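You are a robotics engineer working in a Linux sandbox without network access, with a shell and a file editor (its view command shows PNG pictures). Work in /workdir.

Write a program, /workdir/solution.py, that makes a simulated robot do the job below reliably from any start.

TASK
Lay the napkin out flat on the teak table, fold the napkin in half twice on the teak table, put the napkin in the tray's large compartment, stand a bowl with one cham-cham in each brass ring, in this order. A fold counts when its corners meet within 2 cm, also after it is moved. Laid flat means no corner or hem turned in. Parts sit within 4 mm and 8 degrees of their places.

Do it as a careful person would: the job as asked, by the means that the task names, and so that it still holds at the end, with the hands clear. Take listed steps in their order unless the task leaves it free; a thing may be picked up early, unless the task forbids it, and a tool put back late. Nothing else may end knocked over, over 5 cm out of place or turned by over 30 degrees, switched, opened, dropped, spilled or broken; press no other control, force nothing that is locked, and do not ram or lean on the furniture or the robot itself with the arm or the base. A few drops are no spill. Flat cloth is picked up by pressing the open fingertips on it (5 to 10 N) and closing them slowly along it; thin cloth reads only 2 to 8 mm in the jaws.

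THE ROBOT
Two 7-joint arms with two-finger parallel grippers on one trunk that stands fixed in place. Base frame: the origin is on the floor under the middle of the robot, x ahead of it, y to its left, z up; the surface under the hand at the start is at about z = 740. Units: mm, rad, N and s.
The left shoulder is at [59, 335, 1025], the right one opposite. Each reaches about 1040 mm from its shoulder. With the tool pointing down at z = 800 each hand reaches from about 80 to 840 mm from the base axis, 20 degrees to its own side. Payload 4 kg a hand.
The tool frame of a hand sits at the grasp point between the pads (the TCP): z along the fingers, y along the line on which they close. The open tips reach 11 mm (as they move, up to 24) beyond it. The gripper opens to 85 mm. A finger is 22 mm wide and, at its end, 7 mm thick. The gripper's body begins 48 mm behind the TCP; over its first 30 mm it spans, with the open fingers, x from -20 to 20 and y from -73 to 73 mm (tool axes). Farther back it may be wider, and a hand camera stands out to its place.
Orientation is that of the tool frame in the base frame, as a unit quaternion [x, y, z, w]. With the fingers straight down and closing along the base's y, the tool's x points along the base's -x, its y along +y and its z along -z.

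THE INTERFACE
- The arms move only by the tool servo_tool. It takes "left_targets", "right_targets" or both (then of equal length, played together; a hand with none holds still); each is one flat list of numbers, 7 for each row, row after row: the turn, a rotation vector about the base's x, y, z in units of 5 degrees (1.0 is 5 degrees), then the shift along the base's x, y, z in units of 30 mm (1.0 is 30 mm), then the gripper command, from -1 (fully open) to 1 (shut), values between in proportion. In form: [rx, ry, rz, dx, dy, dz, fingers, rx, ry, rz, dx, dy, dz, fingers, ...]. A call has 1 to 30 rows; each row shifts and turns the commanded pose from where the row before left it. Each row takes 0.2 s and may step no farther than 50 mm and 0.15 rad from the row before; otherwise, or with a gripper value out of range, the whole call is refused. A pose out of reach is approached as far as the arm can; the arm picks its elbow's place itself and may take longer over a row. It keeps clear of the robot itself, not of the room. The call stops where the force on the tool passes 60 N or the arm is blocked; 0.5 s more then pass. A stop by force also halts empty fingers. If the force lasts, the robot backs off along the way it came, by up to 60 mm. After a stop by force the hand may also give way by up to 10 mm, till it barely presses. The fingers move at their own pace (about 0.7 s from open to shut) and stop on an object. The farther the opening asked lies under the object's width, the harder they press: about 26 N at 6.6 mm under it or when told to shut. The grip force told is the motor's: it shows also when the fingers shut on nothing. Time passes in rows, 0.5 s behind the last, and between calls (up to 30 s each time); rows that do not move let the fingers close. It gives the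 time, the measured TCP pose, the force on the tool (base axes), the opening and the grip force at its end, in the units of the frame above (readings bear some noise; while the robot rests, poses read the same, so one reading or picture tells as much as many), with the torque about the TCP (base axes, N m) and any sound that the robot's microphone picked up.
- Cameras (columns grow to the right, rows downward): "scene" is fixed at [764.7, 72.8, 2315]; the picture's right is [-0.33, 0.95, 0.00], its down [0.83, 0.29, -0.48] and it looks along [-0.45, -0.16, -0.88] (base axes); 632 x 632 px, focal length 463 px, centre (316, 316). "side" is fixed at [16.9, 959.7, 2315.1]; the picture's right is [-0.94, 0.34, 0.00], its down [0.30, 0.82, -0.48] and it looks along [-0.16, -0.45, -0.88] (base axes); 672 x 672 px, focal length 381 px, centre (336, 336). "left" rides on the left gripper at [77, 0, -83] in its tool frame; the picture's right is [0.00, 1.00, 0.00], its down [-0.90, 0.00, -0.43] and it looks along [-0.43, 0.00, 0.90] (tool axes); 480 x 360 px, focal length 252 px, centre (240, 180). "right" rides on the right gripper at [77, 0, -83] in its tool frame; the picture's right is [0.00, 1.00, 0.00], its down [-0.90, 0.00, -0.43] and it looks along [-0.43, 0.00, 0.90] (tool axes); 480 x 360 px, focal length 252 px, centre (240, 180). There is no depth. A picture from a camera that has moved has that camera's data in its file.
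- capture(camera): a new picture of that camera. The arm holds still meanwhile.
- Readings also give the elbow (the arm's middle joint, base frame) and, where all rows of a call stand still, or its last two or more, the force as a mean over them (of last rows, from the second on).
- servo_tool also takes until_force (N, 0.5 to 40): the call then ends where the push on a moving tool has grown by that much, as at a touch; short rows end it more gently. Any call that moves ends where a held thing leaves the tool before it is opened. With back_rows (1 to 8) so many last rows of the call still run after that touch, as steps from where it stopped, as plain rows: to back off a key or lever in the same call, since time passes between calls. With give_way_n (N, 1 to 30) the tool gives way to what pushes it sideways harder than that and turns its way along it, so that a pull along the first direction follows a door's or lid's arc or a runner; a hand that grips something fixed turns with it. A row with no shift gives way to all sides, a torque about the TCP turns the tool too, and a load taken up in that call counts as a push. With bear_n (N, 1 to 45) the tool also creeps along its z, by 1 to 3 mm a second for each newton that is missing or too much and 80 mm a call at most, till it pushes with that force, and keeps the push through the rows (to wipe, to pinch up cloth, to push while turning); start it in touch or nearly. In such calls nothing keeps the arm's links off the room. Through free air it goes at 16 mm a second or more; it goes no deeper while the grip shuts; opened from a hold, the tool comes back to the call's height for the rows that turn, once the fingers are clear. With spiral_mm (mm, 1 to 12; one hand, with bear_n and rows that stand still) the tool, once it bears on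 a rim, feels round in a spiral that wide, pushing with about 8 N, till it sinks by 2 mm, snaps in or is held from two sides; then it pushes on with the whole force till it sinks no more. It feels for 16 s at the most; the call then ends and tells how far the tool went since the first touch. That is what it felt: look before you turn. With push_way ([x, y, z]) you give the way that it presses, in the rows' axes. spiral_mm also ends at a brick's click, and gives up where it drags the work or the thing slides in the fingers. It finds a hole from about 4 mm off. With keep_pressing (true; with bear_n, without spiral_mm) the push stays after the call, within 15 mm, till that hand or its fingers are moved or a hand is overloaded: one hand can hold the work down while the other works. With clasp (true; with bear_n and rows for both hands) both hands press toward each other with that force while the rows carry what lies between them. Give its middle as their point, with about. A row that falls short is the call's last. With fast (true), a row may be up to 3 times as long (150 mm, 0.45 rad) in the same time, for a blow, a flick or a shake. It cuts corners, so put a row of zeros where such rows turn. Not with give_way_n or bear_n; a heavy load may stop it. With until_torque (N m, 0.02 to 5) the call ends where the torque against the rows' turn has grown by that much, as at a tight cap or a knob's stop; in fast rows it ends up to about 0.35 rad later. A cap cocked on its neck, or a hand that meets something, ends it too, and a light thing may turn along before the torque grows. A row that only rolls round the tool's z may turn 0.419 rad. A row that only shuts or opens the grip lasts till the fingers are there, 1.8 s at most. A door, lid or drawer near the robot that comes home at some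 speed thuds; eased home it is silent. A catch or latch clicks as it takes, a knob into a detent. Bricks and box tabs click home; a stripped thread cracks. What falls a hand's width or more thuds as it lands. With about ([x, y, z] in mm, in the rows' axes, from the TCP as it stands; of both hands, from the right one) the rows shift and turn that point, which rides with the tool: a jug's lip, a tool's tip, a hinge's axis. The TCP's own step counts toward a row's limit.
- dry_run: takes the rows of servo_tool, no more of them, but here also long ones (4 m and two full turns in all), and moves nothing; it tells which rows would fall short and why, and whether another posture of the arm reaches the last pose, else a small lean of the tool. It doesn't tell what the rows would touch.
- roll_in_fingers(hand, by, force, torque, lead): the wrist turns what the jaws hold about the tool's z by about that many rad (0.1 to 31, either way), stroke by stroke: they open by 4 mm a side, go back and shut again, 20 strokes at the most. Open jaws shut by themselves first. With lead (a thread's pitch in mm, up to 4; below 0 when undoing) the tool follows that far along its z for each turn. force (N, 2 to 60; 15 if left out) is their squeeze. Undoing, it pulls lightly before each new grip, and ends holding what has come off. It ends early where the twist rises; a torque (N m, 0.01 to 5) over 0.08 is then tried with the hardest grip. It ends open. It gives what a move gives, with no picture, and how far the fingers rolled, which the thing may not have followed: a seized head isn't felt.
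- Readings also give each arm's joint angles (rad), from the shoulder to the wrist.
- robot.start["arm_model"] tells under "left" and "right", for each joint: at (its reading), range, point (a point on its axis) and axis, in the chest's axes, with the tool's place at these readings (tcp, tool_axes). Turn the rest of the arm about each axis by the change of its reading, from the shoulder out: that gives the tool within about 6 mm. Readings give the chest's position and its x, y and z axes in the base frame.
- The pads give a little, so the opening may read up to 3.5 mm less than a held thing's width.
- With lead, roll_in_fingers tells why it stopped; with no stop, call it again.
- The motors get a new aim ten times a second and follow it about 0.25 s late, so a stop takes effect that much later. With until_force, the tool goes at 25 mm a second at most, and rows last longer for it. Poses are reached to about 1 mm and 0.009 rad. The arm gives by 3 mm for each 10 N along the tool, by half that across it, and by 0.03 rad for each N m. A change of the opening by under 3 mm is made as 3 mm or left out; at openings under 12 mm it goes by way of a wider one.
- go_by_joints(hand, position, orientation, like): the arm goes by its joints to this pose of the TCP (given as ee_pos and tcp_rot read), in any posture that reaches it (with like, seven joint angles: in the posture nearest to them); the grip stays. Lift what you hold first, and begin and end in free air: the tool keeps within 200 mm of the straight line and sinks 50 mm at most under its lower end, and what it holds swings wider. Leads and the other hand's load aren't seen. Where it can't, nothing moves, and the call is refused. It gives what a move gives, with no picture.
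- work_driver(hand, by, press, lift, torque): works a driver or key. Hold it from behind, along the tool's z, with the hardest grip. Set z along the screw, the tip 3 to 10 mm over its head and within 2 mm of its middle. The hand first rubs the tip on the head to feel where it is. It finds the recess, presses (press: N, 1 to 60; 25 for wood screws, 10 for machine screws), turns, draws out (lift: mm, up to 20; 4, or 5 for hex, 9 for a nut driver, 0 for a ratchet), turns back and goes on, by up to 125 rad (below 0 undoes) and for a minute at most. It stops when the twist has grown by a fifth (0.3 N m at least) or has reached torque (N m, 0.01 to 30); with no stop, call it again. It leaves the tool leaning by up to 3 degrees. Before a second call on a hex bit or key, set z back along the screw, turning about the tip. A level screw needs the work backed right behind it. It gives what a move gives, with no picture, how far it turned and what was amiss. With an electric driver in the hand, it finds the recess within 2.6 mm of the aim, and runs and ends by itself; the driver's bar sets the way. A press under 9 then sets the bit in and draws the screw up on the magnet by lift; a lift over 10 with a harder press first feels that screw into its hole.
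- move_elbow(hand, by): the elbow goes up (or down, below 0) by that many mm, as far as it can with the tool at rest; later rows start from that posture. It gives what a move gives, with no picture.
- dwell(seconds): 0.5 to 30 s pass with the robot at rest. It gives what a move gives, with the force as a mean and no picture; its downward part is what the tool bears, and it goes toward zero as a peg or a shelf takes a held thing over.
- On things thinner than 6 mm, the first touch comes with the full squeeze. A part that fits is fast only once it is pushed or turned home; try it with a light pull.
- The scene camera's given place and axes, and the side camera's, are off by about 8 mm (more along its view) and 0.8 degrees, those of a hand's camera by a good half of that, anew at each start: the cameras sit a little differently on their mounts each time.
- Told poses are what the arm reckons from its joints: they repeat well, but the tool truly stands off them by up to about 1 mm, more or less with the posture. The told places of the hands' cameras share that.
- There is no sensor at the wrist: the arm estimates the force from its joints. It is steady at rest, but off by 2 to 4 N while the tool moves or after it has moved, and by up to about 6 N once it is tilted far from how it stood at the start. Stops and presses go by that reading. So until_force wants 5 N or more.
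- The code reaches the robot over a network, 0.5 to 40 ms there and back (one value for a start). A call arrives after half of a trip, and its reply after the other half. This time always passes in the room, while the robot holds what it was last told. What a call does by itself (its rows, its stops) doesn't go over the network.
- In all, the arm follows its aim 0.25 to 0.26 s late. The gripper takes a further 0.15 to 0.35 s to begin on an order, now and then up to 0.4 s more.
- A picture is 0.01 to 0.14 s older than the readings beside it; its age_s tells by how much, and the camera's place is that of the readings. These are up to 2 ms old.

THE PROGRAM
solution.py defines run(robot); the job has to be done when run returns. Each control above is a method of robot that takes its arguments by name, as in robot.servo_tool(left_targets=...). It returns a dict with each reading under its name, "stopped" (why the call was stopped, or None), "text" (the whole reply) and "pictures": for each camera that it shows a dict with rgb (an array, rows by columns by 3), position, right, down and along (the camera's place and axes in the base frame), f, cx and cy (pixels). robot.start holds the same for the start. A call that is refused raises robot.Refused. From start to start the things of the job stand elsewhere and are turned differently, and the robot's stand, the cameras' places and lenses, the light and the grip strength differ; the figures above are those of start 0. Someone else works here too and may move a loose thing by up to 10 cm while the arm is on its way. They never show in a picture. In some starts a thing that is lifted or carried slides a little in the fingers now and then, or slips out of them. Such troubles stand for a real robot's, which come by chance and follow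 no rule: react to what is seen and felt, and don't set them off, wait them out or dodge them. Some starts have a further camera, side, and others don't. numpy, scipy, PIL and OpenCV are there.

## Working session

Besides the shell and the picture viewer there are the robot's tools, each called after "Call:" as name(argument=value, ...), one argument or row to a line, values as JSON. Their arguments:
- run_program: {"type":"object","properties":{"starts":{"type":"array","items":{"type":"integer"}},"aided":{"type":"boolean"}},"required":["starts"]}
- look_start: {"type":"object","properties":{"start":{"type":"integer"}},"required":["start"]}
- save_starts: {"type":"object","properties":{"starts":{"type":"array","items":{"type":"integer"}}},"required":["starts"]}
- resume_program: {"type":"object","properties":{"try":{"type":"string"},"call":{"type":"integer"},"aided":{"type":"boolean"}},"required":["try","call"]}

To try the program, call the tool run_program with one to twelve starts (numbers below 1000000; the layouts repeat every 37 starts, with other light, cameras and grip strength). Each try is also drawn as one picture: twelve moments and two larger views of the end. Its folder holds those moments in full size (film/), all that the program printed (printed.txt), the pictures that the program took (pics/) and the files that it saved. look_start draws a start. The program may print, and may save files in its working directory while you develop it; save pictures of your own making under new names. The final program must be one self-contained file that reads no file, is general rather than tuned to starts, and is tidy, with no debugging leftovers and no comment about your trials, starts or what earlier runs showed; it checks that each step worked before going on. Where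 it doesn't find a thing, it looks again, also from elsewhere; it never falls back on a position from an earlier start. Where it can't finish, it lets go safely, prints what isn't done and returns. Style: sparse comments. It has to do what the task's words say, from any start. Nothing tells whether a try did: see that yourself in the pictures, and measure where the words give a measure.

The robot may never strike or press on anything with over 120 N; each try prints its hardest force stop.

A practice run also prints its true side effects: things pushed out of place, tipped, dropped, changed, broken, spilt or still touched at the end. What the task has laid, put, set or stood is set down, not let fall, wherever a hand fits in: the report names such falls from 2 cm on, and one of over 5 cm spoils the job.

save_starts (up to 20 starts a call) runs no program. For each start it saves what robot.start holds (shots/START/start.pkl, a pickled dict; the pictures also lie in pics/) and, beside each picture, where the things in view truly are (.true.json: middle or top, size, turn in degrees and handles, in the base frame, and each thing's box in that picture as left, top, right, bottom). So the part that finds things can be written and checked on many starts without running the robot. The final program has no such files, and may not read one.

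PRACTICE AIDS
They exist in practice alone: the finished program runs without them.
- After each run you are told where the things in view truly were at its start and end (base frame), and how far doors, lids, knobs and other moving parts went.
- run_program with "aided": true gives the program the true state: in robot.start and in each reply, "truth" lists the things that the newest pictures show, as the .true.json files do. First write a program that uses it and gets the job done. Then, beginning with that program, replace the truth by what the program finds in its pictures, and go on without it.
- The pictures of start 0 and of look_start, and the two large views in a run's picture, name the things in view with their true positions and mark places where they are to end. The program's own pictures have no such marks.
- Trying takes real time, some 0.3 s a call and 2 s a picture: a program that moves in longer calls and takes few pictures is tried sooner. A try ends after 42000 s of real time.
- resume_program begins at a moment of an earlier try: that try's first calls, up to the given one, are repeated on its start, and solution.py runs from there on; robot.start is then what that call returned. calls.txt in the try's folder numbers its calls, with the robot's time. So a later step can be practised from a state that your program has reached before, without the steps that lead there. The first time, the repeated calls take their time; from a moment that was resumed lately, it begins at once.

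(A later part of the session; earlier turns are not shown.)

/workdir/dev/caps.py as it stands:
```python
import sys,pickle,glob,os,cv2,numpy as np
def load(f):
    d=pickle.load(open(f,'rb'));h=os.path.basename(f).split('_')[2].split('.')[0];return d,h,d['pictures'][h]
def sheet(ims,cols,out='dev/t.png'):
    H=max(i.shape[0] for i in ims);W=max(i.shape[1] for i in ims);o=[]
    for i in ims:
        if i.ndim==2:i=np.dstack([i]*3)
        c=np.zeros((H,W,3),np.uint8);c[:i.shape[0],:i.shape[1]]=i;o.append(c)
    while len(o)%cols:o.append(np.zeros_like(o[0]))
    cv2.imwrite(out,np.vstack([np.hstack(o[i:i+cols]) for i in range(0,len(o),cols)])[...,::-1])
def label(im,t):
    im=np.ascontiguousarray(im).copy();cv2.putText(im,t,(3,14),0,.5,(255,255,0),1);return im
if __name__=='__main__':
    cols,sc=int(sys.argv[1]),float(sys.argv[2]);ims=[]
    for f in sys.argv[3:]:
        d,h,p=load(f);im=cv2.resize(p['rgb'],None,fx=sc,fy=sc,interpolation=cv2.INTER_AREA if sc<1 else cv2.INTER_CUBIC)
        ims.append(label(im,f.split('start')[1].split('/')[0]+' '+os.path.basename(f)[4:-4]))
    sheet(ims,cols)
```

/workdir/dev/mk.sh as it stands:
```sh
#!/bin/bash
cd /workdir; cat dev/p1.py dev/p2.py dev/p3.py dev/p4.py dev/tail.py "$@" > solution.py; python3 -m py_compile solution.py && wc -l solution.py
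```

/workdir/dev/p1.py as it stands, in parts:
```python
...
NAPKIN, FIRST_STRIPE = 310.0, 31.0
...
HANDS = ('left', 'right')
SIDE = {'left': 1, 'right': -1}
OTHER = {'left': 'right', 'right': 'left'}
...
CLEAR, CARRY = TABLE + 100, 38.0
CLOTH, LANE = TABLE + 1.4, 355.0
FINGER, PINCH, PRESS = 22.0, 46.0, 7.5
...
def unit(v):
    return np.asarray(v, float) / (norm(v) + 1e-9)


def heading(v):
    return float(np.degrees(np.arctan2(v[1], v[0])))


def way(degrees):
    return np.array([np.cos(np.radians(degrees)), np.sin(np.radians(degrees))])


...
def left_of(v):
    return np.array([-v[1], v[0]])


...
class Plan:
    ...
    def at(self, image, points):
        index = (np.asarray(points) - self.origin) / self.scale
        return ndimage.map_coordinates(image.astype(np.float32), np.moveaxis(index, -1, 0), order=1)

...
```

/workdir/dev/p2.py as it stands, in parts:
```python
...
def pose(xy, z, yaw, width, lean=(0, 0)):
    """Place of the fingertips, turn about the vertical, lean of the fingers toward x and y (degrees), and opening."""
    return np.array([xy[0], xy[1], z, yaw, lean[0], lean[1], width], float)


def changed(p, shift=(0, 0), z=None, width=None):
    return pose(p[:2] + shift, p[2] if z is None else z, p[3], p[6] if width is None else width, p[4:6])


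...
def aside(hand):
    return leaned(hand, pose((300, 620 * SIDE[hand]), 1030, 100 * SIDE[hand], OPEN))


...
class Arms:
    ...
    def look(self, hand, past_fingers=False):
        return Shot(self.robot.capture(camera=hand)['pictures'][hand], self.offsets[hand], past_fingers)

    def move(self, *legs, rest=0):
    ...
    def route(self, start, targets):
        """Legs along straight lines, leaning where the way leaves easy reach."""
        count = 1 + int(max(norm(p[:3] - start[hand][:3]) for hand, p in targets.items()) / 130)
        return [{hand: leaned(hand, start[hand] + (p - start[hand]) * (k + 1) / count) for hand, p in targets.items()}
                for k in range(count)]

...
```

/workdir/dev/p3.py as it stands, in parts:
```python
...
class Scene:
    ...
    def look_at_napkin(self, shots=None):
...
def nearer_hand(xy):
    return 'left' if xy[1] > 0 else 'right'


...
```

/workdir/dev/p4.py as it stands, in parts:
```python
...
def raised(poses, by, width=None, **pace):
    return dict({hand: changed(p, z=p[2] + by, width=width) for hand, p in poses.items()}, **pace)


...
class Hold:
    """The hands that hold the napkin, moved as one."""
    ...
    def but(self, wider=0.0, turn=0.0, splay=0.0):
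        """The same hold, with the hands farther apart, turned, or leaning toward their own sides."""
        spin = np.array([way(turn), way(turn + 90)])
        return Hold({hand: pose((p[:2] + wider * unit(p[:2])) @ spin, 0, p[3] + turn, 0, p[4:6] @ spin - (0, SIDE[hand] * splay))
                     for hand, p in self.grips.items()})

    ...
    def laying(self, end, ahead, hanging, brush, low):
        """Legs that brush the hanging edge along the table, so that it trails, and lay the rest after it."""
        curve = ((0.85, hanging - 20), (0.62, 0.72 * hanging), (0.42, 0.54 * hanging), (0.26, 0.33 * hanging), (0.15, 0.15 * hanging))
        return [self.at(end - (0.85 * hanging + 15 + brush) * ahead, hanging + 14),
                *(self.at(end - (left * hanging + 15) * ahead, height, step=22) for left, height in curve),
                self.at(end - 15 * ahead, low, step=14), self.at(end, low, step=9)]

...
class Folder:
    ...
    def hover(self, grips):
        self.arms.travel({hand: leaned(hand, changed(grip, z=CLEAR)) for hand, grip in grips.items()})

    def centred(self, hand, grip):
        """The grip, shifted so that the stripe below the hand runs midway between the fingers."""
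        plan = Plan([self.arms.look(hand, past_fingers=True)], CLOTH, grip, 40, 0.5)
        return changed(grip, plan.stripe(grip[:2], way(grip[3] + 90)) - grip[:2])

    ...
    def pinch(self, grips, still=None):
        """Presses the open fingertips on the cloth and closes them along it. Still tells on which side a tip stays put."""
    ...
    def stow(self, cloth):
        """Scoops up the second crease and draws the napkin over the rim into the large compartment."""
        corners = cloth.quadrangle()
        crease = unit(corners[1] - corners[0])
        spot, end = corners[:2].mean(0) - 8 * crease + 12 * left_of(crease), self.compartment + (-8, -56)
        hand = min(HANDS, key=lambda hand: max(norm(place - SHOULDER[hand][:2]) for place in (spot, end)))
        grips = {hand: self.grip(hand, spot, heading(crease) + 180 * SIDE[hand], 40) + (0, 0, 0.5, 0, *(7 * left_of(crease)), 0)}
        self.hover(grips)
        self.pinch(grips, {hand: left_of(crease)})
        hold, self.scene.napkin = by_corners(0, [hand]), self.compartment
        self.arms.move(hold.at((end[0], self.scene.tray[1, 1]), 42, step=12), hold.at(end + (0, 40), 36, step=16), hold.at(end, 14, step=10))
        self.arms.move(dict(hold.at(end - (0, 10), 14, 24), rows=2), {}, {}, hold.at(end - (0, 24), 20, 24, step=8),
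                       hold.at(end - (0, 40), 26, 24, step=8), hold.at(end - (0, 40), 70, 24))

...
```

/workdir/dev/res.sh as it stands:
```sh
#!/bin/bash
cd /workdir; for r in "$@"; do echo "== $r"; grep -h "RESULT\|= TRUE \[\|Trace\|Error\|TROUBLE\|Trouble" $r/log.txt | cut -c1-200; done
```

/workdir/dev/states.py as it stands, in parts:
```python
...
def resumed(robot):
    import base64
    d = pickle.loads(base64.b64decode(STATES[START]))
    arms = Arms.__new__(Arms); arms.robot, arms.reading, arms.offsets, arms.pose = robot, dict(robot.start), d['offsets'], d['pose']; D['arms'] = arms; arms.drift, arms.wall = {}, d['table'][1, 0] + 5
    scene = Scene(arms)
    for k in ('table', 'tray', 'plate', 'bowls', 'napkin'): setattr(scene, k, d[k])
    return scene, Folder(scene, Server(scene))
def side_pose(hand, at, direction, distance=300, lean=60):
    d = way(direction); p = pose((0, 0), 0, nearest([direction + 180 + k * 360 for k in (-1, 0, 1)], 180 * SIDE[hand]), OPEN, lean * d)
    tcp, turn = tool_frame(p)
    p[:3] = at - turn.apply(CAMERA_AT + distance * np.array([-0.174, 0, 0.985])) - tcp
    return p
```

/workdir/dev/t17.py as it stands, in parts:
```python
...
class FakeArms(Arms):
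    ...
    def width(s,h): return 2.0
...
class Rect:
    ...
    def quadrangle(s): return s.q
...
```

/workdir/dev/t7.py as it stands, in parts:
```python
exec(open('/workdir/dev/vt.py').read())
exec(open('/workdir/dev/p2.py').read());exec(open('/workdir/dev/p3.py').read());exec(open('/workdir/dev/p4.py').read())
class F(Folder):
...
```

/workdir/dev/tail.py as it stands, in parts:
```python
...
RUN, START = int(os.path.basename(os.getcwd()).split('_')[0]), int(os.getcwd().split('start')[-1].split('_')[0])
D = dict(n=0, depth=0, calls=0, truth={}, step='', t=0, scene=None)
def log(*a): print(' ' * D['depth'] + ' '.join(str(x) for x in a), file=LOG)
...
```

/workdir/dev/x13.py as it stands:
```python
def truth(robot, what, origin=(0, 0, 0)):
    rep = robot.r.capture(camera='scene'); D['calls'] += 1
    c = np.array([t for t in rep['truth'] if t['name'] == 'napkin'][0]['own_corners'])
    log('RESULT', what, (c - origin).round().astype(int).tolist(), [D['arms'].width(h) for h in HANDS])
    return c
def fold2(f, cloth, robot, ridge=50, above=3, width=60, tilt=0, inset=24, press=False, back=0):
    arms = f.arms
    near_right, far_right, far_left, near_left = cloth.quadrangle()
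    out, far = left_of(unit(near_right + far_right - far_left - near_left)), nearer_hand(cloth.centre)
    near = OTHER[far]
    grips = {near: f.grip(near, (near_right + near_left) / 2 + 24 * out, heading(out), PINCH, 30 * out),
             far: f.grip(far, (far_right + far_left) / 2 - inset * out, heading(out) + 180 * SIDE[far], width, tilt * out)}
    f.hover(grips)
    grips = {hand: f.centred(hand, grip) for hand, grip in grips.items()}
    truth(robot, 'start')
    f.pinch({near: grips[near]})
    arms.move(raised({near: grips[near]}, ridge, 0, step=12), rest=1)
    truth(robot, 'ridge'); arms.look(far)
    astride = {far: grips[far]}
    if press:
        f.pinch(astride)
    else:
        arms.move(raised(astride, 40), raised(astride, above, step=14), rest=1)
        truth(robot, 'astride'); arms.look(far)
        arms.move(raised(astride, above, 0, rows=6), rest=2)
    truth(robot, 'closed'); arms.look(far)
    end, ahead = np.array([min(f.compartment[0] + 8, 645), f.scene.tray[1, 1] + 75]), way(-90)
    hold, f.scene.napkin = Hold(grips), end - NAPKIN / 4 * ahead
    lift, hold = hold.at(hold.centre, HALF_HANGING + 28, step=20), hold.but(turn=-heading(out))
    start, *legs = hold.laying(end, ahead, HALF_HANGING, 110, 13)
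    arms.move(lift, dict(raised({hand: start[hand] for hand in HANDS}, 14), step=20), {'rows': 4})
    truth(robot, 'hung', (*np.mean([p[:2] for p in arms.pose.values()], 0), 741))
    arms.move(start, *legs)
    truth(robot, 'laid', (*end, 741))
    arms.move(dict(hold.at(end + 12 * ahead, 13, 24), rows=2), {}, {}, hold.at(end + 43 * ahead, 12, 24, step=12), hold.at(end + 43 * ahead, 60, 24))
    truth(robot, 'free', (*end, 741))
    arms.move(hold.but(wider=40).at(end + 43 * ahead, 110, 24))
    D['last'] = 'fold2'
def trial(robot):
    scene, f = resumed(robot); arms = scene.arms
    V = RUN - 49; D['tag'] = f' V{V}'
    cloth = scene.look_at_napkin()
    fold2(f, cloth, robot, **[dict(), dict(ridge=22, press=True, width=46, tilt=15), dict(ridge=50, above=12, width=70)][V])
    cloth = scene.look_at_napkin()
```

Call:
resume_program(
  try="048_start522",
  call=49,
  aided=true,
)

```text
start 522: the program ran to its end; ended at 146 s after 34 calls; force stops 0; side effects: none; picture: runs/049_start522/film.png
truly, at the start (base frame, mm): napkin middle [547.0, -13.0, 762.0], its own corners [[648.0, -47.0, 741.0], [593.0, 39.0, 741.0], [534.0, 83.0, 744.0], [469.0, -113.0, 741.0]], 24% lying open; teak table top [583.0, -42.0, 740.0], turned 90.0 degrees; tray's large compartment top [534.0, -350.0, 744.0], turned 90.0 degrees; steel katori bowl middle [407.0, 364.0, 754.0], turned -136.0 degrees; coconut cham-cham middle [624.0, 197.0, 755.0], turned 152.0 degrees; steel katori bowl middle [366.0, 187.0, 754.0], turned -142.0 degrees; coconut cham-cham middle [598.0, 149.0, 755.0], turned 152.0 degrees; sweets plate middle [611.0, 173.0, 748.0], turned 62.0 degrees; teal tray middle [483.0, -350.0, 749.0], turned -90.0 degrees; chrome bezel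 middle [615.0, 522.0, 743.0], turned -90.0 degrees; large brass crown middle [505.0, 555.0, 747.0], turned -90.0 degrees; stove knob middle [705.0, 525.0, 751.0], turned -55.0 degrees
truly, at the end (base frame, mm): napkin middle [549.0, -135.0, 745.0], its own corners [[644.0, -95.0, 741.0], [629.0, -82.0, 742.0], [619.0, -63.0, 742.0], [625.0, -75.0, 741.0]], 26% lying open; teak table top [583.0, -42.0, 740.0], turned 90.0 degrees; tray's large compartment top [533.0, -352.0, 744.0], turned 91.0 degrees; steel katori bowl middle [407.0, 364.0, 754.0], turned -136.0 degrees; coconut cham-cham middle [624.0, 197.0, 755.0], turned 152.0 degrees; steel katori bowl middle [366.0, 187.0, 754.0], turned -142.0 degrees; coconut cham-cham middle [598.0, 149.0, 755.0], turned 152.0 degrees; teal tray middle [482.0, -353.0, 749.0], turned -89.0 degrees; sweets plate middle [611.0, 173.0, 748.0], turned 62.0 degrees
```

Call:
resume_program(
  try="048_start522",
  call=49,
  aided=true,
)

```text
start 522: the program ran to its end; ended at 148 s after 38 calls; force stops 0; side effects: none; picture: runs/050_start522/film.png
truly, at the start (base frame, mm): napkin middle [547.0, -13.0, 762.0], its own corners [[648.0, -47.0, 741.0], [593.0, 39.0, 741.0], [534.0, 83.0, 744.0], [469.0, -113.0, 741.0]], 24% lying open; teak table top [583.0, -42.0, 740.0], turned 90.0 degrees; tray's large compartment top [534.0, -350.0, 744.0], turned 90.0 degrees; steel katori bowl middle [407.0, 364.0, 754.0], turned -136.0 degrees; coconut cham-cham middle [624.0, 197.0, 755.0], turned 152.0 degrees; steel katori bowl middle [366.0, 187.0, 754.0], turned -142.0 degrees; coconut cham-cham middle [598.0, 149.0, 755.0], turned 152.0 degrees; sweets plate middle [611.0, 173.0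, 748.0], turned 62.0 degrees; teal tray middle [483.0, -350.0, 749.0], turned -90.0 degrees; chrome bezel middle [615.0, 522.0, 743.0], turned -90.0 degrees; large brass crown middle [505.0, 555.0, 747.0], turned -90.0 degrees; stove knob middle [705.0, 525.0, 751.0], turned -55.0 degrees
truly, at the end (base frame, mm): napkin middle [548.0, -122.0, 744.0], its own corners [[631.0, -61.0, 741.0], [628.0, -63.0, 742.0], [624.0, -43.0, 742.0], [616.0, -44.0, 741.0]], 27% lying open; teak table top [583.0, -42.0, 740.0], turned 90.0 degrees; tray's large compartment top [533.0, -352.0, 744.0], turned 91.0 degrees; steel katori bowl middle [407.0, 364.0, 754.0], turned -136.0 degrees; coconut cham-cham middle [624.0, 197.0, 755.0], turned 152.0 degrees; steel katori bowl middle [366.0, 187.0, 754.0], turned -142.0 degrees; coconut cham-cham middle [598.0, 149.0, 755.0], turned 152.0 degrees; teal tray middle [482.0, -353.0, 749.0], turned -89.0 degrees; sweets plate middle [611.0, 173.0, 748.0], turned 62.0 degrees
```

Call:
resume_program(
  try="048_start522",
  call=49,
  aided=true,
)

```text
start 522: the program ran to its end; ended at 141 s after 34 calls; force stops 0; side effects: none; picture: runs/051_start522/film.png
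truly, at the start (base frame, mm): napkin middle [547.0, -13.0, 762.0], its own corners [[648.0, -47.0, 741.0], [593.0, 39.0, 741.0], [534.0, 83.0, 744.0], [469.0, -113.0, 741.0]], 24% lying open; teak table top [583.0, -42.0, 740.0], turned 90.0 degrees; tray's large compartment top [534.0, -350.0, 744.0], turned 90.0 degrees; steel katori bowl middle [407.0, 364.0, 754.0], turned -136.0 degrees; coconut cham-cham middle [624.0, 197.0, 755.0], turned 152.0 degrees; steel katori bowl middle [366.0, 187.0, 754.0], turned -142.0 degrees; coconut cham-cham middle [598.0, 149.0, 755.0], turned 152.0 degrees; sweets plate middle [611.0, 173.0, 748.0], turned 62.0 degrees; teal tray middle [483.0, -350.0, 749.0], turned -90.0 degrees; chrome bezel middle [615.0, 522.0, 743.0], turned -90.0 degrees; large brass crown middle [505.0, 555.0, 747.0], turned -90.0 degrees; stove knob middle [705.0, 525.0, 751.0], turned -55.0 degrees
truly, at the end (base frame, mm): napkin middle [550.0, -131.0, 746.0], its own corners [[618.0, -69.0, 741.0], [631.0, -75.0, 742.0], [629.0, -56.0, 743.0], [620.0, -60.0, 742.0]], 26% lying open; teak table top [583.0, -42.0, 740.0], turned 90.0 degrees; tray's large compartment top [533.0, -352.0, 744.0], turned 91.0 degrees; steel katori bowl middle [407.0, 364.0, 754.0], turned -136.0 degrees; coconut cham-cham middle [624.0, 197.0, 755.0], turned 152.0 degrees; steel katori bowl middle [366.0, 187.0, 754.0], turned -142.0 degrees; coconut cham-cham middle [598.0, 149.0, 755.0], turned 152.0 degrees; teal tray middle [482.0, -353.0, 749.0], turned -89.0 degrees; sweets plate middle [611.0, 173.0, 748.0], turned 62.0 degrees
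```

```bash
cd /workdir; dev/res.sh runs/049* runs/050* runs/051*
```

```text
== runs/049_start522
= TRUE [[518, -231, 741], [506, 81, 742], [502, 92, 741], [513, -226, 741]] 0.5 756.0 meet [312, 12, 318, 7, 323, 307]
RESULT start [[518, -231, 741], [506, 81, 742], [502, 92, 741], [513, -226, 741]] [45.2, 61.6]
RESULT ridge [[488, -214, 741], [485, 69, 742], [480, 81, 741], [487, -211, 741]] [2.4, 61.6]
RESULT astride [[487, -212, 741], [484, 67, 742], [480, 79, 741], [487, -209, 741]] [2.4, 59.6]
RESULT closed [[496, -195, 742], [497, 38, 741], [493, 56, 741], [494, -194, 741]] [2.4, 3.2]
RESULT hung [[81, 3, 47], [65, 6, 57], [55, 2, 36], [68, 0, 40]] [2.4, 3.2]
RESULT laid [[101, 80, 0], [87, 93, 0], [78, 114, 0], [83, 100, 0]] [2.4, 3.2]
RESULT free [[101, 79, 0], [86, 92, 1], [76, 111, 1], [82, 99, 0]] [24.4, 23.9]
= TRUE [[644, -95, 741], [629, -82, 742], [619, -63, 742], [625, -75, 741]] 0.26 764.0 meet [20, 21, 13, 28, 41, 8]
== runs/050_start522
= TRUE [[518, -231, 741], [506, 81, 742], [502, 92, 741], [513, -226, 741]] 0.5 756.0 meet [312, 12, 318, 7, 323, 307]
RESULT start [[518, -231, 741], [506, 81, 742], [502, 92, 741], [513, -226, 741]] [45.2, 45.2]
RESULT ridge [[497, -224, 741], [493, 78, 742], [488, 89, 741], [497, -221, 741]] [2.4, 45.2]
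RESULT closed [[522, -191, 741], [512, 48, 741], [506, 68, 741], [515, -194, 741]] [2.4, 2.8]
RESULT hung [[88, -19, 35], [81, 2, 41], [75, 6, 21], [72, -13, 19]] [2.4, 2.8]
RESULT laid [[88, 118, 0], [85, 115, 1], [81, 136, 1], [72, 135, 0]] [2.4, 2.8]
RESULT free [[88, 113, 0], [85, 111, 1], [81, 131, 1], [73, 130, 0]] [24.4, 23.9]
= TRUE [[631, -61, 741], [628, -63, 742], [624, -43, 742], [616, -44, 741]] 0.27 767.0 meet [4, 20, 8, 23, 19, 22]
== runs/051_start522
= TRUE [[518, -231, 741], [506, 81, 742], [502, 92, 741], [513, -226, 741]] 0.5 756.0 meet [312, 12, 318, 7, 323, 307]
RESULT start [[518, -231, 741], [506, 81, 742], [502, 92, 741], [513, -226, 741]] [45.2, 70.4]
RESULT ridge [[487, -214, 741], [484, 69, 742], [479, 81, 741], [487, -211, 741]] [2.4, 70.4]
RESULT astride [[487, -214, 741], [484, 69, 742], [479, 81, 741], [487, -211, 741]] [2.4, 70.4]
RESULT closed [[495, -199, 742], [489, 58, 742], [484, 70, 741], [494, -197, 741]] [2.4, 12.5]
RESULT hung [[74, -17, 42], [71, -6, 44], [76, -8, 30], [79, -19, 43]] [2.4, 12.5]
RESULT laid [[75, 109, 0], [83, 119, 4], [84, 131, 0], [77, 118, 1]] [2.4, 12.5]
RESULT free [[75, 105, 0], [88, 99, 1], [86, 118, 2], [77, 114, 1]] [24.4, 24.4]
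= TRUE [[618, -69, 741], [631, -75, 742], [629, -56, 743], [620, -60, 742]] 0.26 767.0 meet [14, 19, 10, 9, 17, 19]
```

```bash
cd /workdir; sed -n '/RESULT astride/,/RESULT free/p' runs/051*/log.txt | cut -c1-180; python3 dev/caps.py 3 0.8 runs/051*/cap_00{4,5,6}* runs/049*/cap_00{4,5,6}* && cp dev/t.png dev/t1.png && python3 dev/cl.py 3 384 runs/049*/cloth_02.pkl runs/050*/cloth_02.pkl runs/051*/cloth_02.pkl && python3 -c "
import cv2,numpy as np
cv2.imwrite('dev/t.png',np.vstack([cv2.imread('dev/t1.png'),cv2.imread('dev/t.png')]))
import pickle,glob
for f in sorted(glob.glob('runs/048_start522/cap_*')):
    d=pickle.load(open(f,'rb'));print(f[18:],[t['centre'] for t in d.get('truth',[]) if t['name']=='teal tray'])
"
```

```text
RESULT astride [[487, -214, 741], [484, 69, 742], [479, 81, 741], [487, -211, 741]] [2.4, 70.4]
#21 cap_005_right_.pkl
#22 servo 124.4 r [492.4 -68.8 777.7] F[ 1.5 -0.7 -0.7] w12.5/30.0  
RESULT closed [[495, -199, 742], [489, 58, 742], [484, 70, 741], [494, -197, 741]] [2.4, 12.5]
#24 cap_006_right_.pkl
#25 servo 129.2 l [474.8  68.5 931.7] F[ 0.3 -0.6 -1.3] w2.4/30.5 r [598.9  64.1 929.6] F[ 0.7 -0.9 -0.2] w12.5/29.7  
RESULT hung [[74, -17, 42], [71, -6, 44], [76, -8, 30], [79, -19, 43]] [2.4, 12.5]
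#27 servo 133.5 l [ 474.9 -172.3  780. ] F[-0.7  2.4  1.2] w2.4/31.3 r [ 599.2 -176.   779.3] F[2.6 0.4 1.3] w12.5/30.2  
RESULT laid [[75, 109, 0], [83, 119, 4], [84, 131, 0], [77, 118, 1]] [2.4, 12.5]
#29 servo 136.0 l [ 475.4 -215.3  827.5] F[-0.8 -1.6  1.3] w24.4/0.1 r [ 598.6 -219.1  826.3] F[ 2.7 -1.   1.5] w24.4/0.0  
RESULT free [[75, 105, 0], [88, 99, 1], [86, 118, 2], [77, 114, 1]] [24.4, 24.4]
cap_000_left_survey.pkl [[483.0, -350.0, 749.0]]
cap_001_right_survey.pkl [[483.0, -350.0, 749.0]]
cap_002_left_survey.pkl [[483.0, -350.0, 749.0]]
cap_003_right_survey.pkl [[483.0, -350.0, 749.0]]
cap_004_left_look_at_napkin.pkl [[483.0, -350.0, 749.0]]
cap_005_right_look_at_napkin.pkl [[483.0, -350.0, 749.0]]
cap_006_left_look_at_napkin.pkl [[482.0, -353.0, 749.0]]
cap_007_right_look_at_napkin.pkl [[482.0, -353.0, 749.0]]
cap_008_left_centred.pkl [[482.0, -353.0, 749.0]]
cap_009_right_centred.pkl [[482.0, -353.0, 749.0]]
cap_010_left_look_at_napkin.pkl [[482.0, -353.0, 749.0]]
cap_011_right_look_at_napkin.pkl [[482.0, -353.0, 749.0]]
cap_012_left_centred.pkl [[482.0, -353.0, 749.0]]
cap_013_right_centred.pkl [[482.0, -353.0, 749.0]]
cap_014_right_fold_second.pkl [[482.0, -353.0, 749.0]]
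cap_015_left_look_at_napkin.pkl [[482.0, -353.0, 749.0]]
cap_016_right_look_at_napkin.pkl [[482.0, -353.0, 749.0]]
cap_017_left_look_at_napkin.pkl [[482.0, -353.0, 749.0]]
cap_018_right_look_at_napkin.pkl [[482.0, -353.0, 749.0]]
```

View /workdir/dev/t.png

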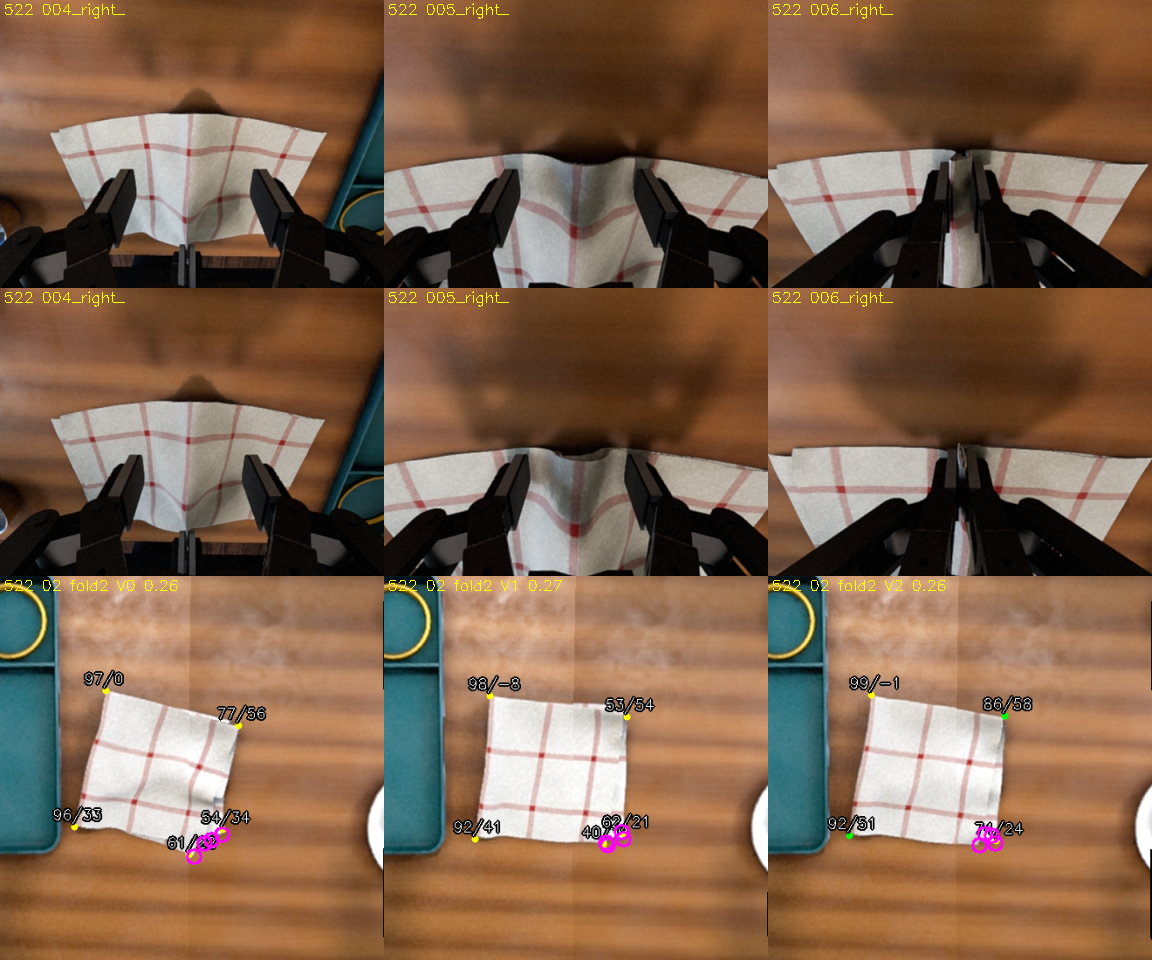

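```bash
cd /workdir && python3 - <<'E'
s=open('dev/x13.py').read()
s=s.replace("press=False, back=0):","press=False, back=0, gap=0, rows=6, lean=30, sweep=12):")
s=s.replace("heading(out), PINCH, 30 * out)","heading(out), PINCH, lean * out)")
s=s.replace("""    f.hover(grips)
""","""    hover = dict(grips); hover[near] = pose(grips[near], 0, grips[near][3], PINCH, 30 * out)
    if lean < 30: hover[far] = changed(grips[far], 60 * out); hover[near] = grips[near]
    f.hover(hover)
""")
s=s.replace("""    arms.move(raised({near: grips[near]}, ridge, 0, step=12), rest=1)
""","""    grips[near] = pose(grips[near][:2] + back * out, CLOTH + 5.5, grips[near][3], 0, 30 * out)
    arms.move(raised({near: grips[near]}, ridge, 0, step=12), {far: changed(grips[far], z=CLEAR)}, rest=1)
""")
s=s.replace("""        truth(robot, 'astride'); arms.look(far)
        arms.move(raised(astride, above, 0, rows=6), rest=2)""","""        arms.move(raised(astride, above, gap, rows=rows), rest=1)""")
s=s.replace("hold, f.scene.napkin = Hold(grips), end - NAPKIN / 4 * ahead","""hold, f.scene.napkin = Hold(grips), end - NAPKIN / 4 * ahead
    def held(leg):
        if far in leg: leg[far][6] = gap
        return leg""")
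s=s.replace("arms.move(lift, dict(raised({hand: start[hand] for hand in HANDS}, 14), step=20), {'rows': 4})","held(start); arms.move(held(lift), dict(raised({hand: start[hand] for hand in HANDS}, 14), step=20), {'rows': 2})")
s=s.replace("arms.move(start, *legs)","arms.move(start, *map(held, legs))")
s=s.replace("hold.at(end + 43 * ahead, 12, 24, step=12)","hold.at(end + 43 * ahead, sweep, 24, step=12)")
s=s[:s.index("def trial")]+'''def trial(robot):
    scene, f = resumed(robot); arms = scene.arms
    V = RUN - 52; D['tag'] = f' V{V}'
    cloth = scene.look_at_napkin()
    fold2(f, cloth, robot, **[dict(ridge=65, above=12, width=70, rows=1, back=20, sweep=22), dict(ridge=65, above=12, width=70, rows=1, gap=5, back=20, sweep=22),
                              dict(ridge=45, above=14, width=70, rows=1, lean=6, back=10, sweep=22)][V])
    cloth = scene.look_at_napkin()
    f.stow(cloth); scene.look_at_napkin()
'''
open('dev/x13.py','w').write(s)
E
dev/mk.sh dev/states.py dev/x13.py
```

```text
1491 solution.py
```

Call:
resume_program(
  try="048_start522",
  call=49,
  aided=true,
)

```text
start 522: the program ran to its end; ended at 162 s after 47 calls; force stops 0; side effects: none; picture: runs/052_start522/film.png
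truly, at the start (base frame, mm): napkin middle [547.0, -13.0, 762.0], its own corners [[648.0, -47.0, 741.0], [593.0, 39.0, 741.0], [534.0, 83.0, 744.0], [469.0, -113.0, 741.0]], 24% lying open; teak table top [583.0, -42.0, 740.0], turned 90.0 degrees; tray's large compartment top [534.0, -350.0, 744.0], turned 90.0 degrees; steel katori bowl middle [407.0, 364.0, 754.0], turned -136.0 degrees; coconut cham-cham middle [624.0, 197.0, 755.0], turned 152.0 degrees; steel katori bowl middle [366.0, 187.0, 754.0], turned -142.0 degrees; coconut cham-cham middle [598.0, 149.0, 755.0], turned 152.0 degrees; sweets plate middle [611.0, 173.0, 748.0], turned 62.0 degrees; teal tray middle [483.0, -350.0, 749.0], turned -90.0 degrees; chrome bezel middle [615.0, 522.0, 743.0], turned -90.0 degrees; large brass crown middle [505.0, 555.0, 747.0], turned -90.0 degrees; stove knob middle [705.0, 525.0, 751.0], turned -55.0 degrees
truly, at the end (base frame, mm): napkin middle [531.0, -355.0, 748.0], its own corners [[610.0, -283.0, 745.0], [595.0, -285.0, 748.0], [572.0, -269.0, 751.0], [601.0, -280.0, 746.0]], 26% lying open; teak table top [583.0, -42.0, 740.0], turned 90.0 degrees; tray's large compartment top [533.0, -352.0, 744.0], turned 91.0 degrees; steel katori bowl middle [407.0, 364.0, 754.0], turned -136.0 degrees; coconut cham-cham middle [624.0, 197.0, 755.0], turned 152.0 degrees; steel katori bowl middle [366.0, 187.0, 754.0], turned -142.0 degrees; coconut cham-cham middle [598.0, 149.0, 755.0], turned 152.0 degrees; teal tray middle [482.0, -353.0, 749.0], turned -89.0 degrees; sweets plate middle [611.0, 173.0, 748.0], turned 62.0 degrees
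```

Call:
resume_program(
  try="048_start522",
  call=49,
  aided=true,
)

```text
start 522: the program ran to its end; ended at 163 s after 47 calls; force stops 0; side effects: none; picture: runs/053_start522/film.png
truly, at the start (base frame, mm): napkin middle [547.0, -13.0, 762.0], its own corners [[648.0, -47.0, 741.0], [593.0, 39.0, 741.0], [534.0, 83.0, 744.0], [469.0, -113.0, 741.0]], 24% lying open; teak table top [583.0, -42.0, 740.0], turned 90.0 degrees; tray's large compartment top [534.0, -350.0, 744.0], turned 90.0 degrees; steel katori bowl middle [407.0, 364.0, 754.0], turned -136.0 degrees; coconut cham-cham middle [624.0, 197.0, 755.0], turned 152.0 degrees; steel katori bowl middle [366.0, 187.0, 754.0], turned -142.0 degrees; coconut cham-cham middle [598.0, 149.0, 755.0], turned 152.0 degrees; sweets plate middle [611.0, 173.0, 748.0], turned 62.0 degrees; teal tray middle [483.0, -350.0, 749.0], turned -90.0 degrees; chrome bezel middle [615.0, 522.0, 743.0], turned -90.0 degrees; large brass crown middle [505.0, 555.0, 747.0], turned -90.0 degrees; stove knob middle [705.0, 525.0, 751.0], turned -55.0 degrees
truly, at the end (base frame, mm): napkin middle [539.0, -361.0, 747.0], its own corners [[621.0, -292.0, 745.0], [618.0, -296.0, 751.0], [618.0, -288.0, 747.0], [609.0, -285.0, 745.0]], 25% lying open; teak table top [583.0, -42.0, 740.0], turned 90.0 degrees; tray's large compartment top [533.0, -352.0, 744.0], turned 91.0 degrees; steel katori bowl middle [407.0, 364.0, 754.0], turned -136.0 degrees; coconut cham-cham middle [624.0, 197.0, 755.0], turned 152.0 degrees; steel katori bowl middle [366.0, 187.0, 754.0], turned -142.0 degrees; coconut cham-cham middle [598.0, 149.0, 755.0], turned 152.0 degrees; teal tray middle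 [482.0, -353.0, 749.0], turned -89.0 degrees; sweets plate middle [611.0, 173.0, 748.0], turned 62.0 degrees
```

Call:
resume_program(
  try="048_start522",
  call=49,
  aided=true,
)

```text
start 522: the program ran to its end; ended at 161 s after 47 calls; force stops 0; side effects: none; picture: runs/054_start522/film.png
truly, at the start (base frame, mm): napkin middle [547.0, -13.0, 762.0], its own corners [[648.0, -47.0, 741.0], [593.0, 39.0, 741.0], [534.0, 83.0, 744.0], [469.0, -113.0, 741.0]], 24% lying open; teak table top [583.0, -42.0, 740.0], turned 90.0 degrees; tray's large compartment top [534.0, -350.0, 744.0], turned 90.0 degrees; steel katori bowl middle [407.0, 364.0, 754.0], turned -136.0 degrees; coconut cham-cham middle [624.0, 197.0, 755.0], turned 152.0 degrees; steel katori bowl middle [366.0, 187.0, 754.0], turned -142.0 degrees; coconut cham-cham middle [598.0, 149.0, 755.0], turned 152.0 degrees; sweets plate middle [611.0, 173.0, 748.0], turned 62.0 degrees; teal tray middle [483.0, -350.0, 749.0], turned -90.0 degrees; chrome bezel middle [615.0, 522.0, 743.0], turned -90.0 degrees; large brass crown middle [505.0, 555.0, 747.0], turned -90.0 degrees; stove knob middle [705.0, 525.0, 751.0], turned -55.0 degrees
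truly, at the end (base frame, mm): napkin middle [533.0, -354.0, 748.0], its own corners [[608.0, -281.0, 745.0], [611.0, -300.0, 748.0], [604.0, -268.0, 745.0], [603.0, -277.0, 745.0]], 27% lying open; teak table top [583.0, -42.0, 740.0], turned 90.0 degrees; tray's large compartment top [533.0, -352.0, 744.0], turned 91.0 degrees; steel katori bowl middle [407.0, 364.0, 754.0], turned -136.0 degrees; coconut cham-cham middle [624.0, 197.0, 755.0], turned 152.0 degrees; steel katori bowl middle [366.0, 187.0, 754.0], turned -142.0 degrees; coconut cham-cham middle [598.0, 149.0, 755.0], turned 152.0 degrees; teal tray middle [482.0, -353.0, 749.0], turned -89.0 degrees; sweets plate middle [611.0, 173.0, 748.0], turned 62.0 degrees
```

```bash
cd /workdir; dev/res.sh runs/052* runs/053* runs/054* | grep -v "RESULT start\|518, -231"
```

```text
== runs/052_start522
RESULT ridge [[483, -218, 741], [484, 73, 742], [478, 84, 741], [483, -214, 741]] [2.4, 70.4]
RESULT closed [[486, -209, 742], [485, 69, 742], [479, 80, 741], [486, -206, 741]] [2.4, 40.0]
RESULT hung [[74, -42, 43], [55, -26, 42], [50, -30, 27], [75, -30, 41]] [2.4, 11.2]
RESULT laid [[89, 108, 0], [86, 114, 1], [64, 135, 0], [77, 115, 1]] [2.4, 11.2]
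RESULT free [[89, 108, 0], [85, 116, 0], [63, 134, 0], [77, 114, 1]] [24.4, 24.4]
= TRUE [[632, -66, 741], [628, -58, 741], [606, -40, 741], [620, -60, 742]] 0.25 762.0 meet [9, 28, 24, 13, 37, 8]
= TRUE [[610, -283, 745], [595, -285, 748], [572, -269, 751], [601, -280, 746]] 0.26 767.0 meet [15, 28, 31, 10, 41, 8]
== runs/053_start522
RESULT ridge [[482, -218, 741], [484, 75, 742], [478, 86, 741], [482, -215, 741]] [2.4, 70.4]
RESULT closed [[483, -215, 741], [484, 73, 742], [478, 85, 741], [483, -211, 741]] [2.4, 50.4]
RESULT hung [[-40, -19, 0], [15, 52, 0], [12, 56, 0], [-26, -3, 0]] [2.4, 4.8]
RESULT laid [[-33, 132, 0], [8, 178, 1], [1, 185, 0], [-11, 154, 0]] [2.4, 4.8]
RESULT free [[-33, 128, 0], [8, 173, 1], [2, 181, 0], [-10, 150, 0]] [24.4, 23.7]
= TRUE [[510, -46, 741], [551, -1, 742], [545, 7, 741], [533, -24, 741]] 0.26 764.0 meet [61, 10, 33, 32, 64, 29]
= TRUE [[621, -292, 745], [618, -296, 751], [618, -288, 747], [609, -285, 745]] 0.25 766.0 meet [8, 9, 10, 14, 5, 15]
== runs/054_start522
RESULT ridge [[488, -216, 741], [482, 66, 743], [480, 78, 741], [488, -212, 741]] [2.8, 71.3]
RESULT closed [[496, -199, 742], [485, 55, 743], [484, 66, 741], [494, -196, 741]] [2.8, 11.6]
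RESULT hung [[61, -31, 41], [55, 7, 45], [58, 5, 29], [68, -24, 40]] [2.8, 11.6]
RESULT laid [[78, 110, 0], [76, 114, 3], [80, 129, 0], [74, 117, 0]] [2.8, 11.6]
RESULT free [[79, 105, 0], [82, 95, 3], [78, 124, 0], [75, 112, 0]] [23.9, 23.7]
= TRUE [[622, -69, 741], [625, -79, 744], [621, -50, 741], [618, -62, 741]] 0.26 765.0 meet [11, 29, 12, 8, 19, 19]
= TRUE [[608, -281, 745], [611, -300, 748], [604, -268, 745], [603, -277, 745]] 0.27 773.0 meet [19, 33, 9, 6, 14, 25]
```

```bash
cd /workdir; python3 dev/cl.py 3 420 runs/052*/cloth_02.pkl runs/053*/cloth_02.pkl runs/054*/cloth_02.pkl runs/052*/cloth_03.pkl runs/053*/cloth_03.pkl runs/054*/cloth_03.pkl && cp dev/t.png dev/t1.png && ls runs/054*/cap* && python3 dev/caps.py 3 0.875 runs/052*/cap_004* runs/054*/cap_00{4,5}* &&  python3 -c "
import cv2,numpy as np
cv2.imwrite('dev/t.png',np.vstack([cv2.imread('dev/t1.png'),cv2.imread('dev/t.png')]))"
```

```text
runs/054_start522/cap_000_left_look_at_napkin.pkl
runs/054_start522/cap_001_right_look_at_napkin.pkl
runs/054_start522/cap_002_left_centred.pkl
runs/054_start522/cap_003_right_centred.pkl
runs/054_start522/cap_004_right_.pkl
runs/054_start522/cap_005_right_.pkl
runs/054_start522/cap_006_left_look_at_napkin.pkl
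runs/054_start522/cap_007_right_look_at_napkin.pkl
runs/054_start522/cap_008_left_look_at_napkin.pkl
runs/054_start522/cap_009_right_look_at_napkin.pkl
```

View /workdir/dev/t.png

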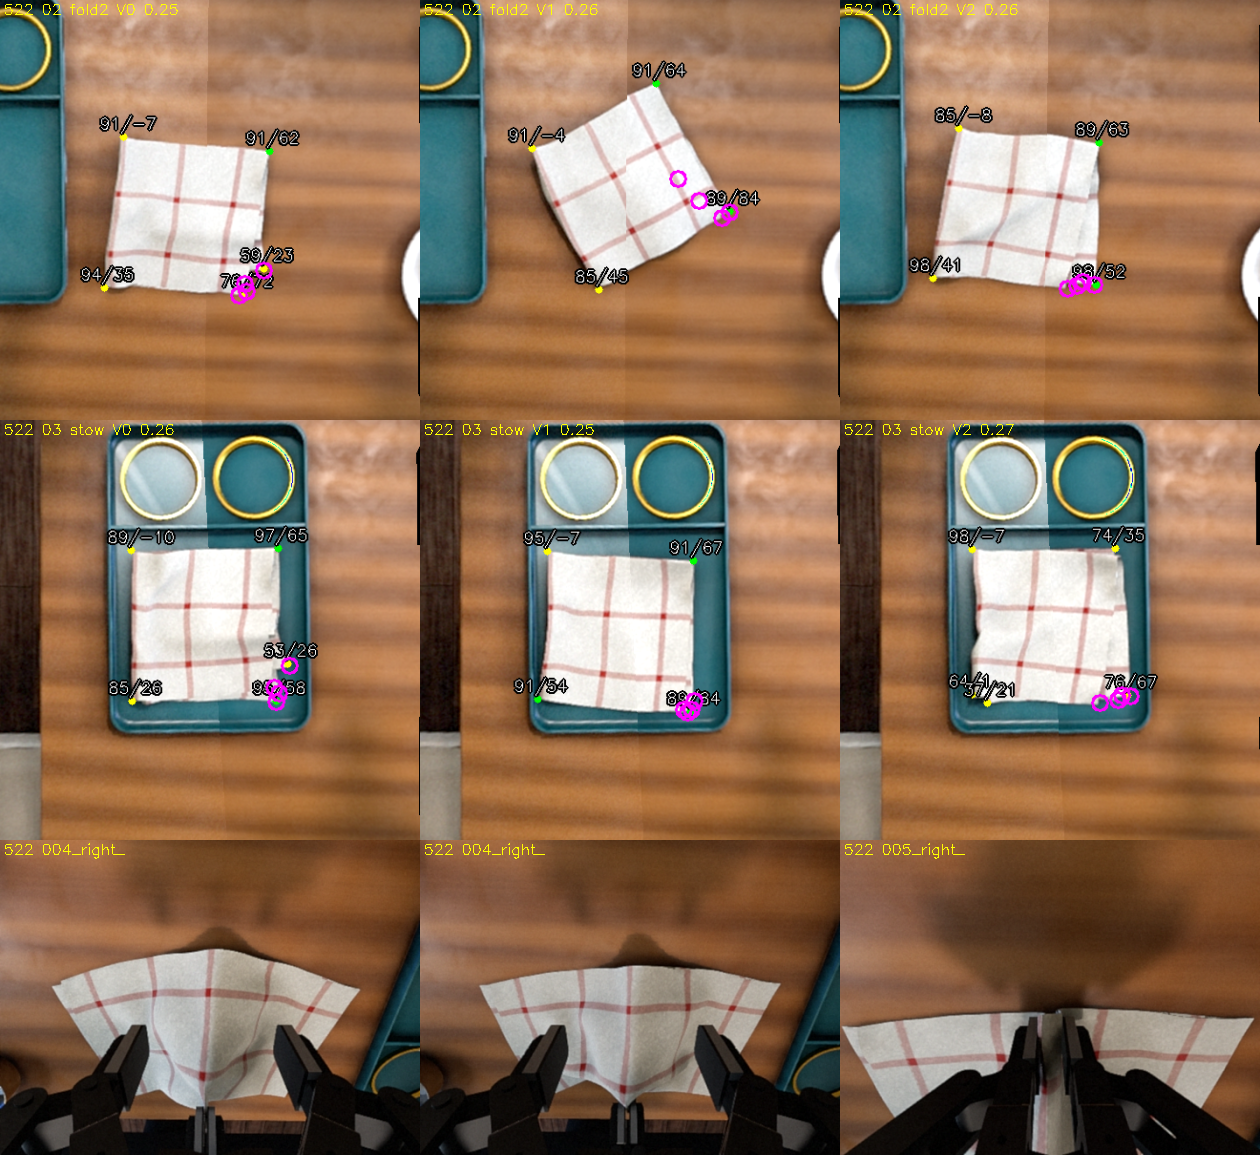

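```bash
cd /workdir && cat > dev/x14.py <<'E'
def truth(robot, what, origin=(0, 0, 0)):
    rep = robot.r.capture(camera='scene'); D['calls'] += 1
    c = np.array([t for t in rep['truth'] if t['name'] == 'napkin'][0]['own_corners'])
    log('RESULT', what, (c - origin).round().astype(int).tolist(), [D['arms'].width(h) for h in HANDS])
    return c
def fold2(f, cloth, robot, lean=0, lean2=0, inset=22, hanging=186, brush=110):
    arms = f.arms
    near_right, far_right, far_left, near_left = cloth.quadrangle()
    out, hand = left_of(unit(near_right + far_right - far_left - near_left)), nearer_hand(cloth.centre)
    grip = f.grip(hand, (near_right + near_left) / 2 + inset * out, heading(out) + 180 * SIDE[hand], PINCH, lean * out)
    f.hover({hand: grip})
    grip = f.centred(hand, grip)
    f.pinch({hand: grip})
    end, ahead = np.array([max(f.front + 120, grip[0] + 40), f.scene.tray[1, 1] + 75]), way(-90)
    hold, f.scene.napkin = Hold({hand: pose(grip, 0, grip[3], 0, lean2 * out)}), end - 80 * ahead
    lift, hold = hold.at(hold.centre + 70 * out, hanging + 28, step=20), hold.but(turn=-heading(out))
    start, *legs = hold.laying(end, ahead, hanging, brush, 13)
    arms.move(lift, dict(raised({hand: start[hand]}, 14), step=20), {'rows': 3})
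    truth(robot, 'hung', (*arms.pose[hand][:2], 741))
    other = OTHER[hand]
    with contextlib.suppress(Trouble):
        at = np.array([*arms.pose[hand][:2], 830])
        arms.move(*arms.route(arms.pose, {other: side_pose(other, at, -90 * SIDE[other] + 35 * SIDE[other], 330, 50)}), rest=1); arms.look(other)
        arms.move(*arms.route(arms.pose, {other: aside(other)}))
    arms.move(start, *legs)
    truth(robot, 'laid', (*end, 741))
    arms.move(dict(hold.at(end + 12 * ahead, 13, 24), rows=2), {}, {}, hold.at(end + 43 * ahead, 16, 24, step=12), hold.at(end + 43 * ahead, 60, 24))
    D['last'] = 'fold2'
def trial(robot):
    scene, f = resumed(robot); arms = scene.arms
    V = RUN - 55; D['tag'] = f' V{V}'
    cloth = scene.look_at_napkin()
    fold2(f, cloth, robot, **[dict(), dict(lean=22, lean2=-20, inset=24), dict(lean=0, lean2=-20, inset=34, hanging=180)][V])
    cloth = scene.look_at_napkin()
    f.stow(cloth); scene.look_at_napkin()
E
python3 - <<'E'
s=open('/workdir/dev/p4.py').read()
old=s[s.index("        corners = cloth.quadrangle()\n        crease"):s.index("        spot, end = corners[:2]")]
new='''        corners = cloth.quadrangle()
        corners = np.roll(corners, -np.argmax([unit(corners[k - 3] - corners[k]) @ way(25) for k in range(4)]), 0)
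        crease = unit(corners[1] - corners[0])
'''
s=s.replace(old,new)
open('/workdir/dev/p4.py','w').write(s)
E
dev/mk.sh dev/states.py dev/x14.py
```

```text
1476 solution.py
```

Call:
resume_program(
  try="048_start522",
  call=49,
  aided=true,
)

```text
start 522: the program ran to its end; ended at 163 s after 40 calls; force stops 0; side effects: none; picture: runs/055_start522/film.png
truly, at the start (base frame, mm): napkin middle [547.0, -13.0, 762.0], its own corners [[648.0, -47.0, 741.0], [593.0, 39.0, 741.0], [534.0, 83.0, 744.0], [469.0, -113.0, 741.0]], 24% lying open; teak table top [583.0, -42.0, 740.0], turned 90.0 degrees; tray's large compartment top [534.0, -350.0, 744.0], turned 90.0 degrees; steel katori bowl middle [407.0, 364.0, 754.0], turned -136.0 degrees; coconut cham-cham middle [624.0, 197.0, 755.0], turned 152.0 degrees; steel katori bowl middle [366.0, 187.0, 754.0], turned -142.0 degrees; coconut cham-cham middle [598.0, 149.0, 755.0], turned 152.0 degrees; sweets plate middle [611.0, 173.0, 748.0], turned 62.0 degrees; teal tray middle [483.0, -350.0, 749.0], turned -90.0 degrees; chrome bezel middle [615.0, 522.0, 743.0], turned -90.0 degrees; large brass crown middle [505.0, 555.0, 747.0], turned -90.0 degrees; stove knob middle [705.0, 525.0, 751.0], turned -55.0 degrees
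truly, at the end (base frame, mm): napkin middle [545.0, -352.0, 747.0], its own corners [[611.0, -272.0, 745.0], [623.0, -289.0, 747.0], [624.0, -271.0, 745.0], [608.0, -267.0, 745.0]], 26% lying open; teak table top [583.0, -42.0, 740.0], turned 90.0 degrees; tray's large compartment top [533.0, -352.0, 744.0], turned 91.0 degrees; steel katori bowl middle [407.0, 364.0, 754.0], turned -136.0 degrees; coconut cham-cham middle [624.0, 197.0, 755.0], turned 152.0 degrees; steel katori bowl middle [366.0, 187.0, 754.0], turned -142.0 degrees; coconut cham-cham middle [598.0, 149.0, 755.0], turned 152.0 degrees; teal tray middle [482.0, -353.0, 749.0], turned -89.0 degrees; sweets plate middle [611.0, 173.0, 748.0], turned 62.0 degrees
```

Call:
resume_program(
  try="048_start522",
  call=49,
  aided=true,
)

```text
start 522: the program ran to its end; ended at 159 s after 37 calls; force stops 0; side effects: none; picture: runs/056_start522/film.png
truly, at the start (base frame, mm): napkin middle [547.0, -13.0, 762.0], its own corners [[648.0, -47.0, 741.0], [593.0, 39.0, 741.0], [534.0, 83.0, 744.0], [469.0, -113.0, 741.0]], 24% lying open; teak table top [583.0, -42.0, 740.0], turned 90.0 degrees; tray's large compartment top [534.0, -350.0, 744.0], turned 90.0 degrees; steel katori bowl middle [407.0, 364.0, 754.0], turned -136.0 degrees; coconut cham-cham middle [624.0, 197.0, 755.0], turned 152.0 degrees; steel katori bowl middle [366.0, 187.0, 754.0], turned -142.0 degrees; coconut cham-cham middle [598.0, 149.0, 755.0], turned 152.0 degrees; sweets plate middle [611.0, 173.0, 748.0], turned 62.0 degrees; teal tray middle [483.0, -350.0, 749.0], turned -90.0 degrees; chrome bezel middle [615.0, 522.0, 743.0], turned -90.0 degrees; large brass crown middle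 [505.0, 555.0, 747.0], turned -90.0 degrees; stove knob middle [705.0, 525.0, 751.0], turned -55.0 degrees
truly, at the end (base frame, mm): napkin middle [531.0, -347.0, 747.0], its own corners [[602.0, -273.0, 745.0], [602.0, -273.0, 749.0], [604.0, -267.0, 746.0], [600.0, -268.0, 745.0]], 27% lying open; teak table top [583.0, -42.0, 740.0], turned 90.0 degrees; tray's large compartment top [533.0, -352.0, 744.0], turned 91.0 degrees; steel katori bowl middle [407.0, 364.0, 754.0], turned -136.0 degrees; coconut cham-cham middle [624.0, 197.0, 755.0], turned 152.0 degrees; steel katori bowl middle [366.0, 187.0, 754.0], turned -142.0 degrees; coconut cham-cham middle [598.0, 149.0, 755.0], turned 152.0 degrees; teal tray middle [482.0, -353.0, 749.0], turned -89.0 degrees; sweets plate middle [611.0, 173.0, 748.0], turned 62.0 degrees
```

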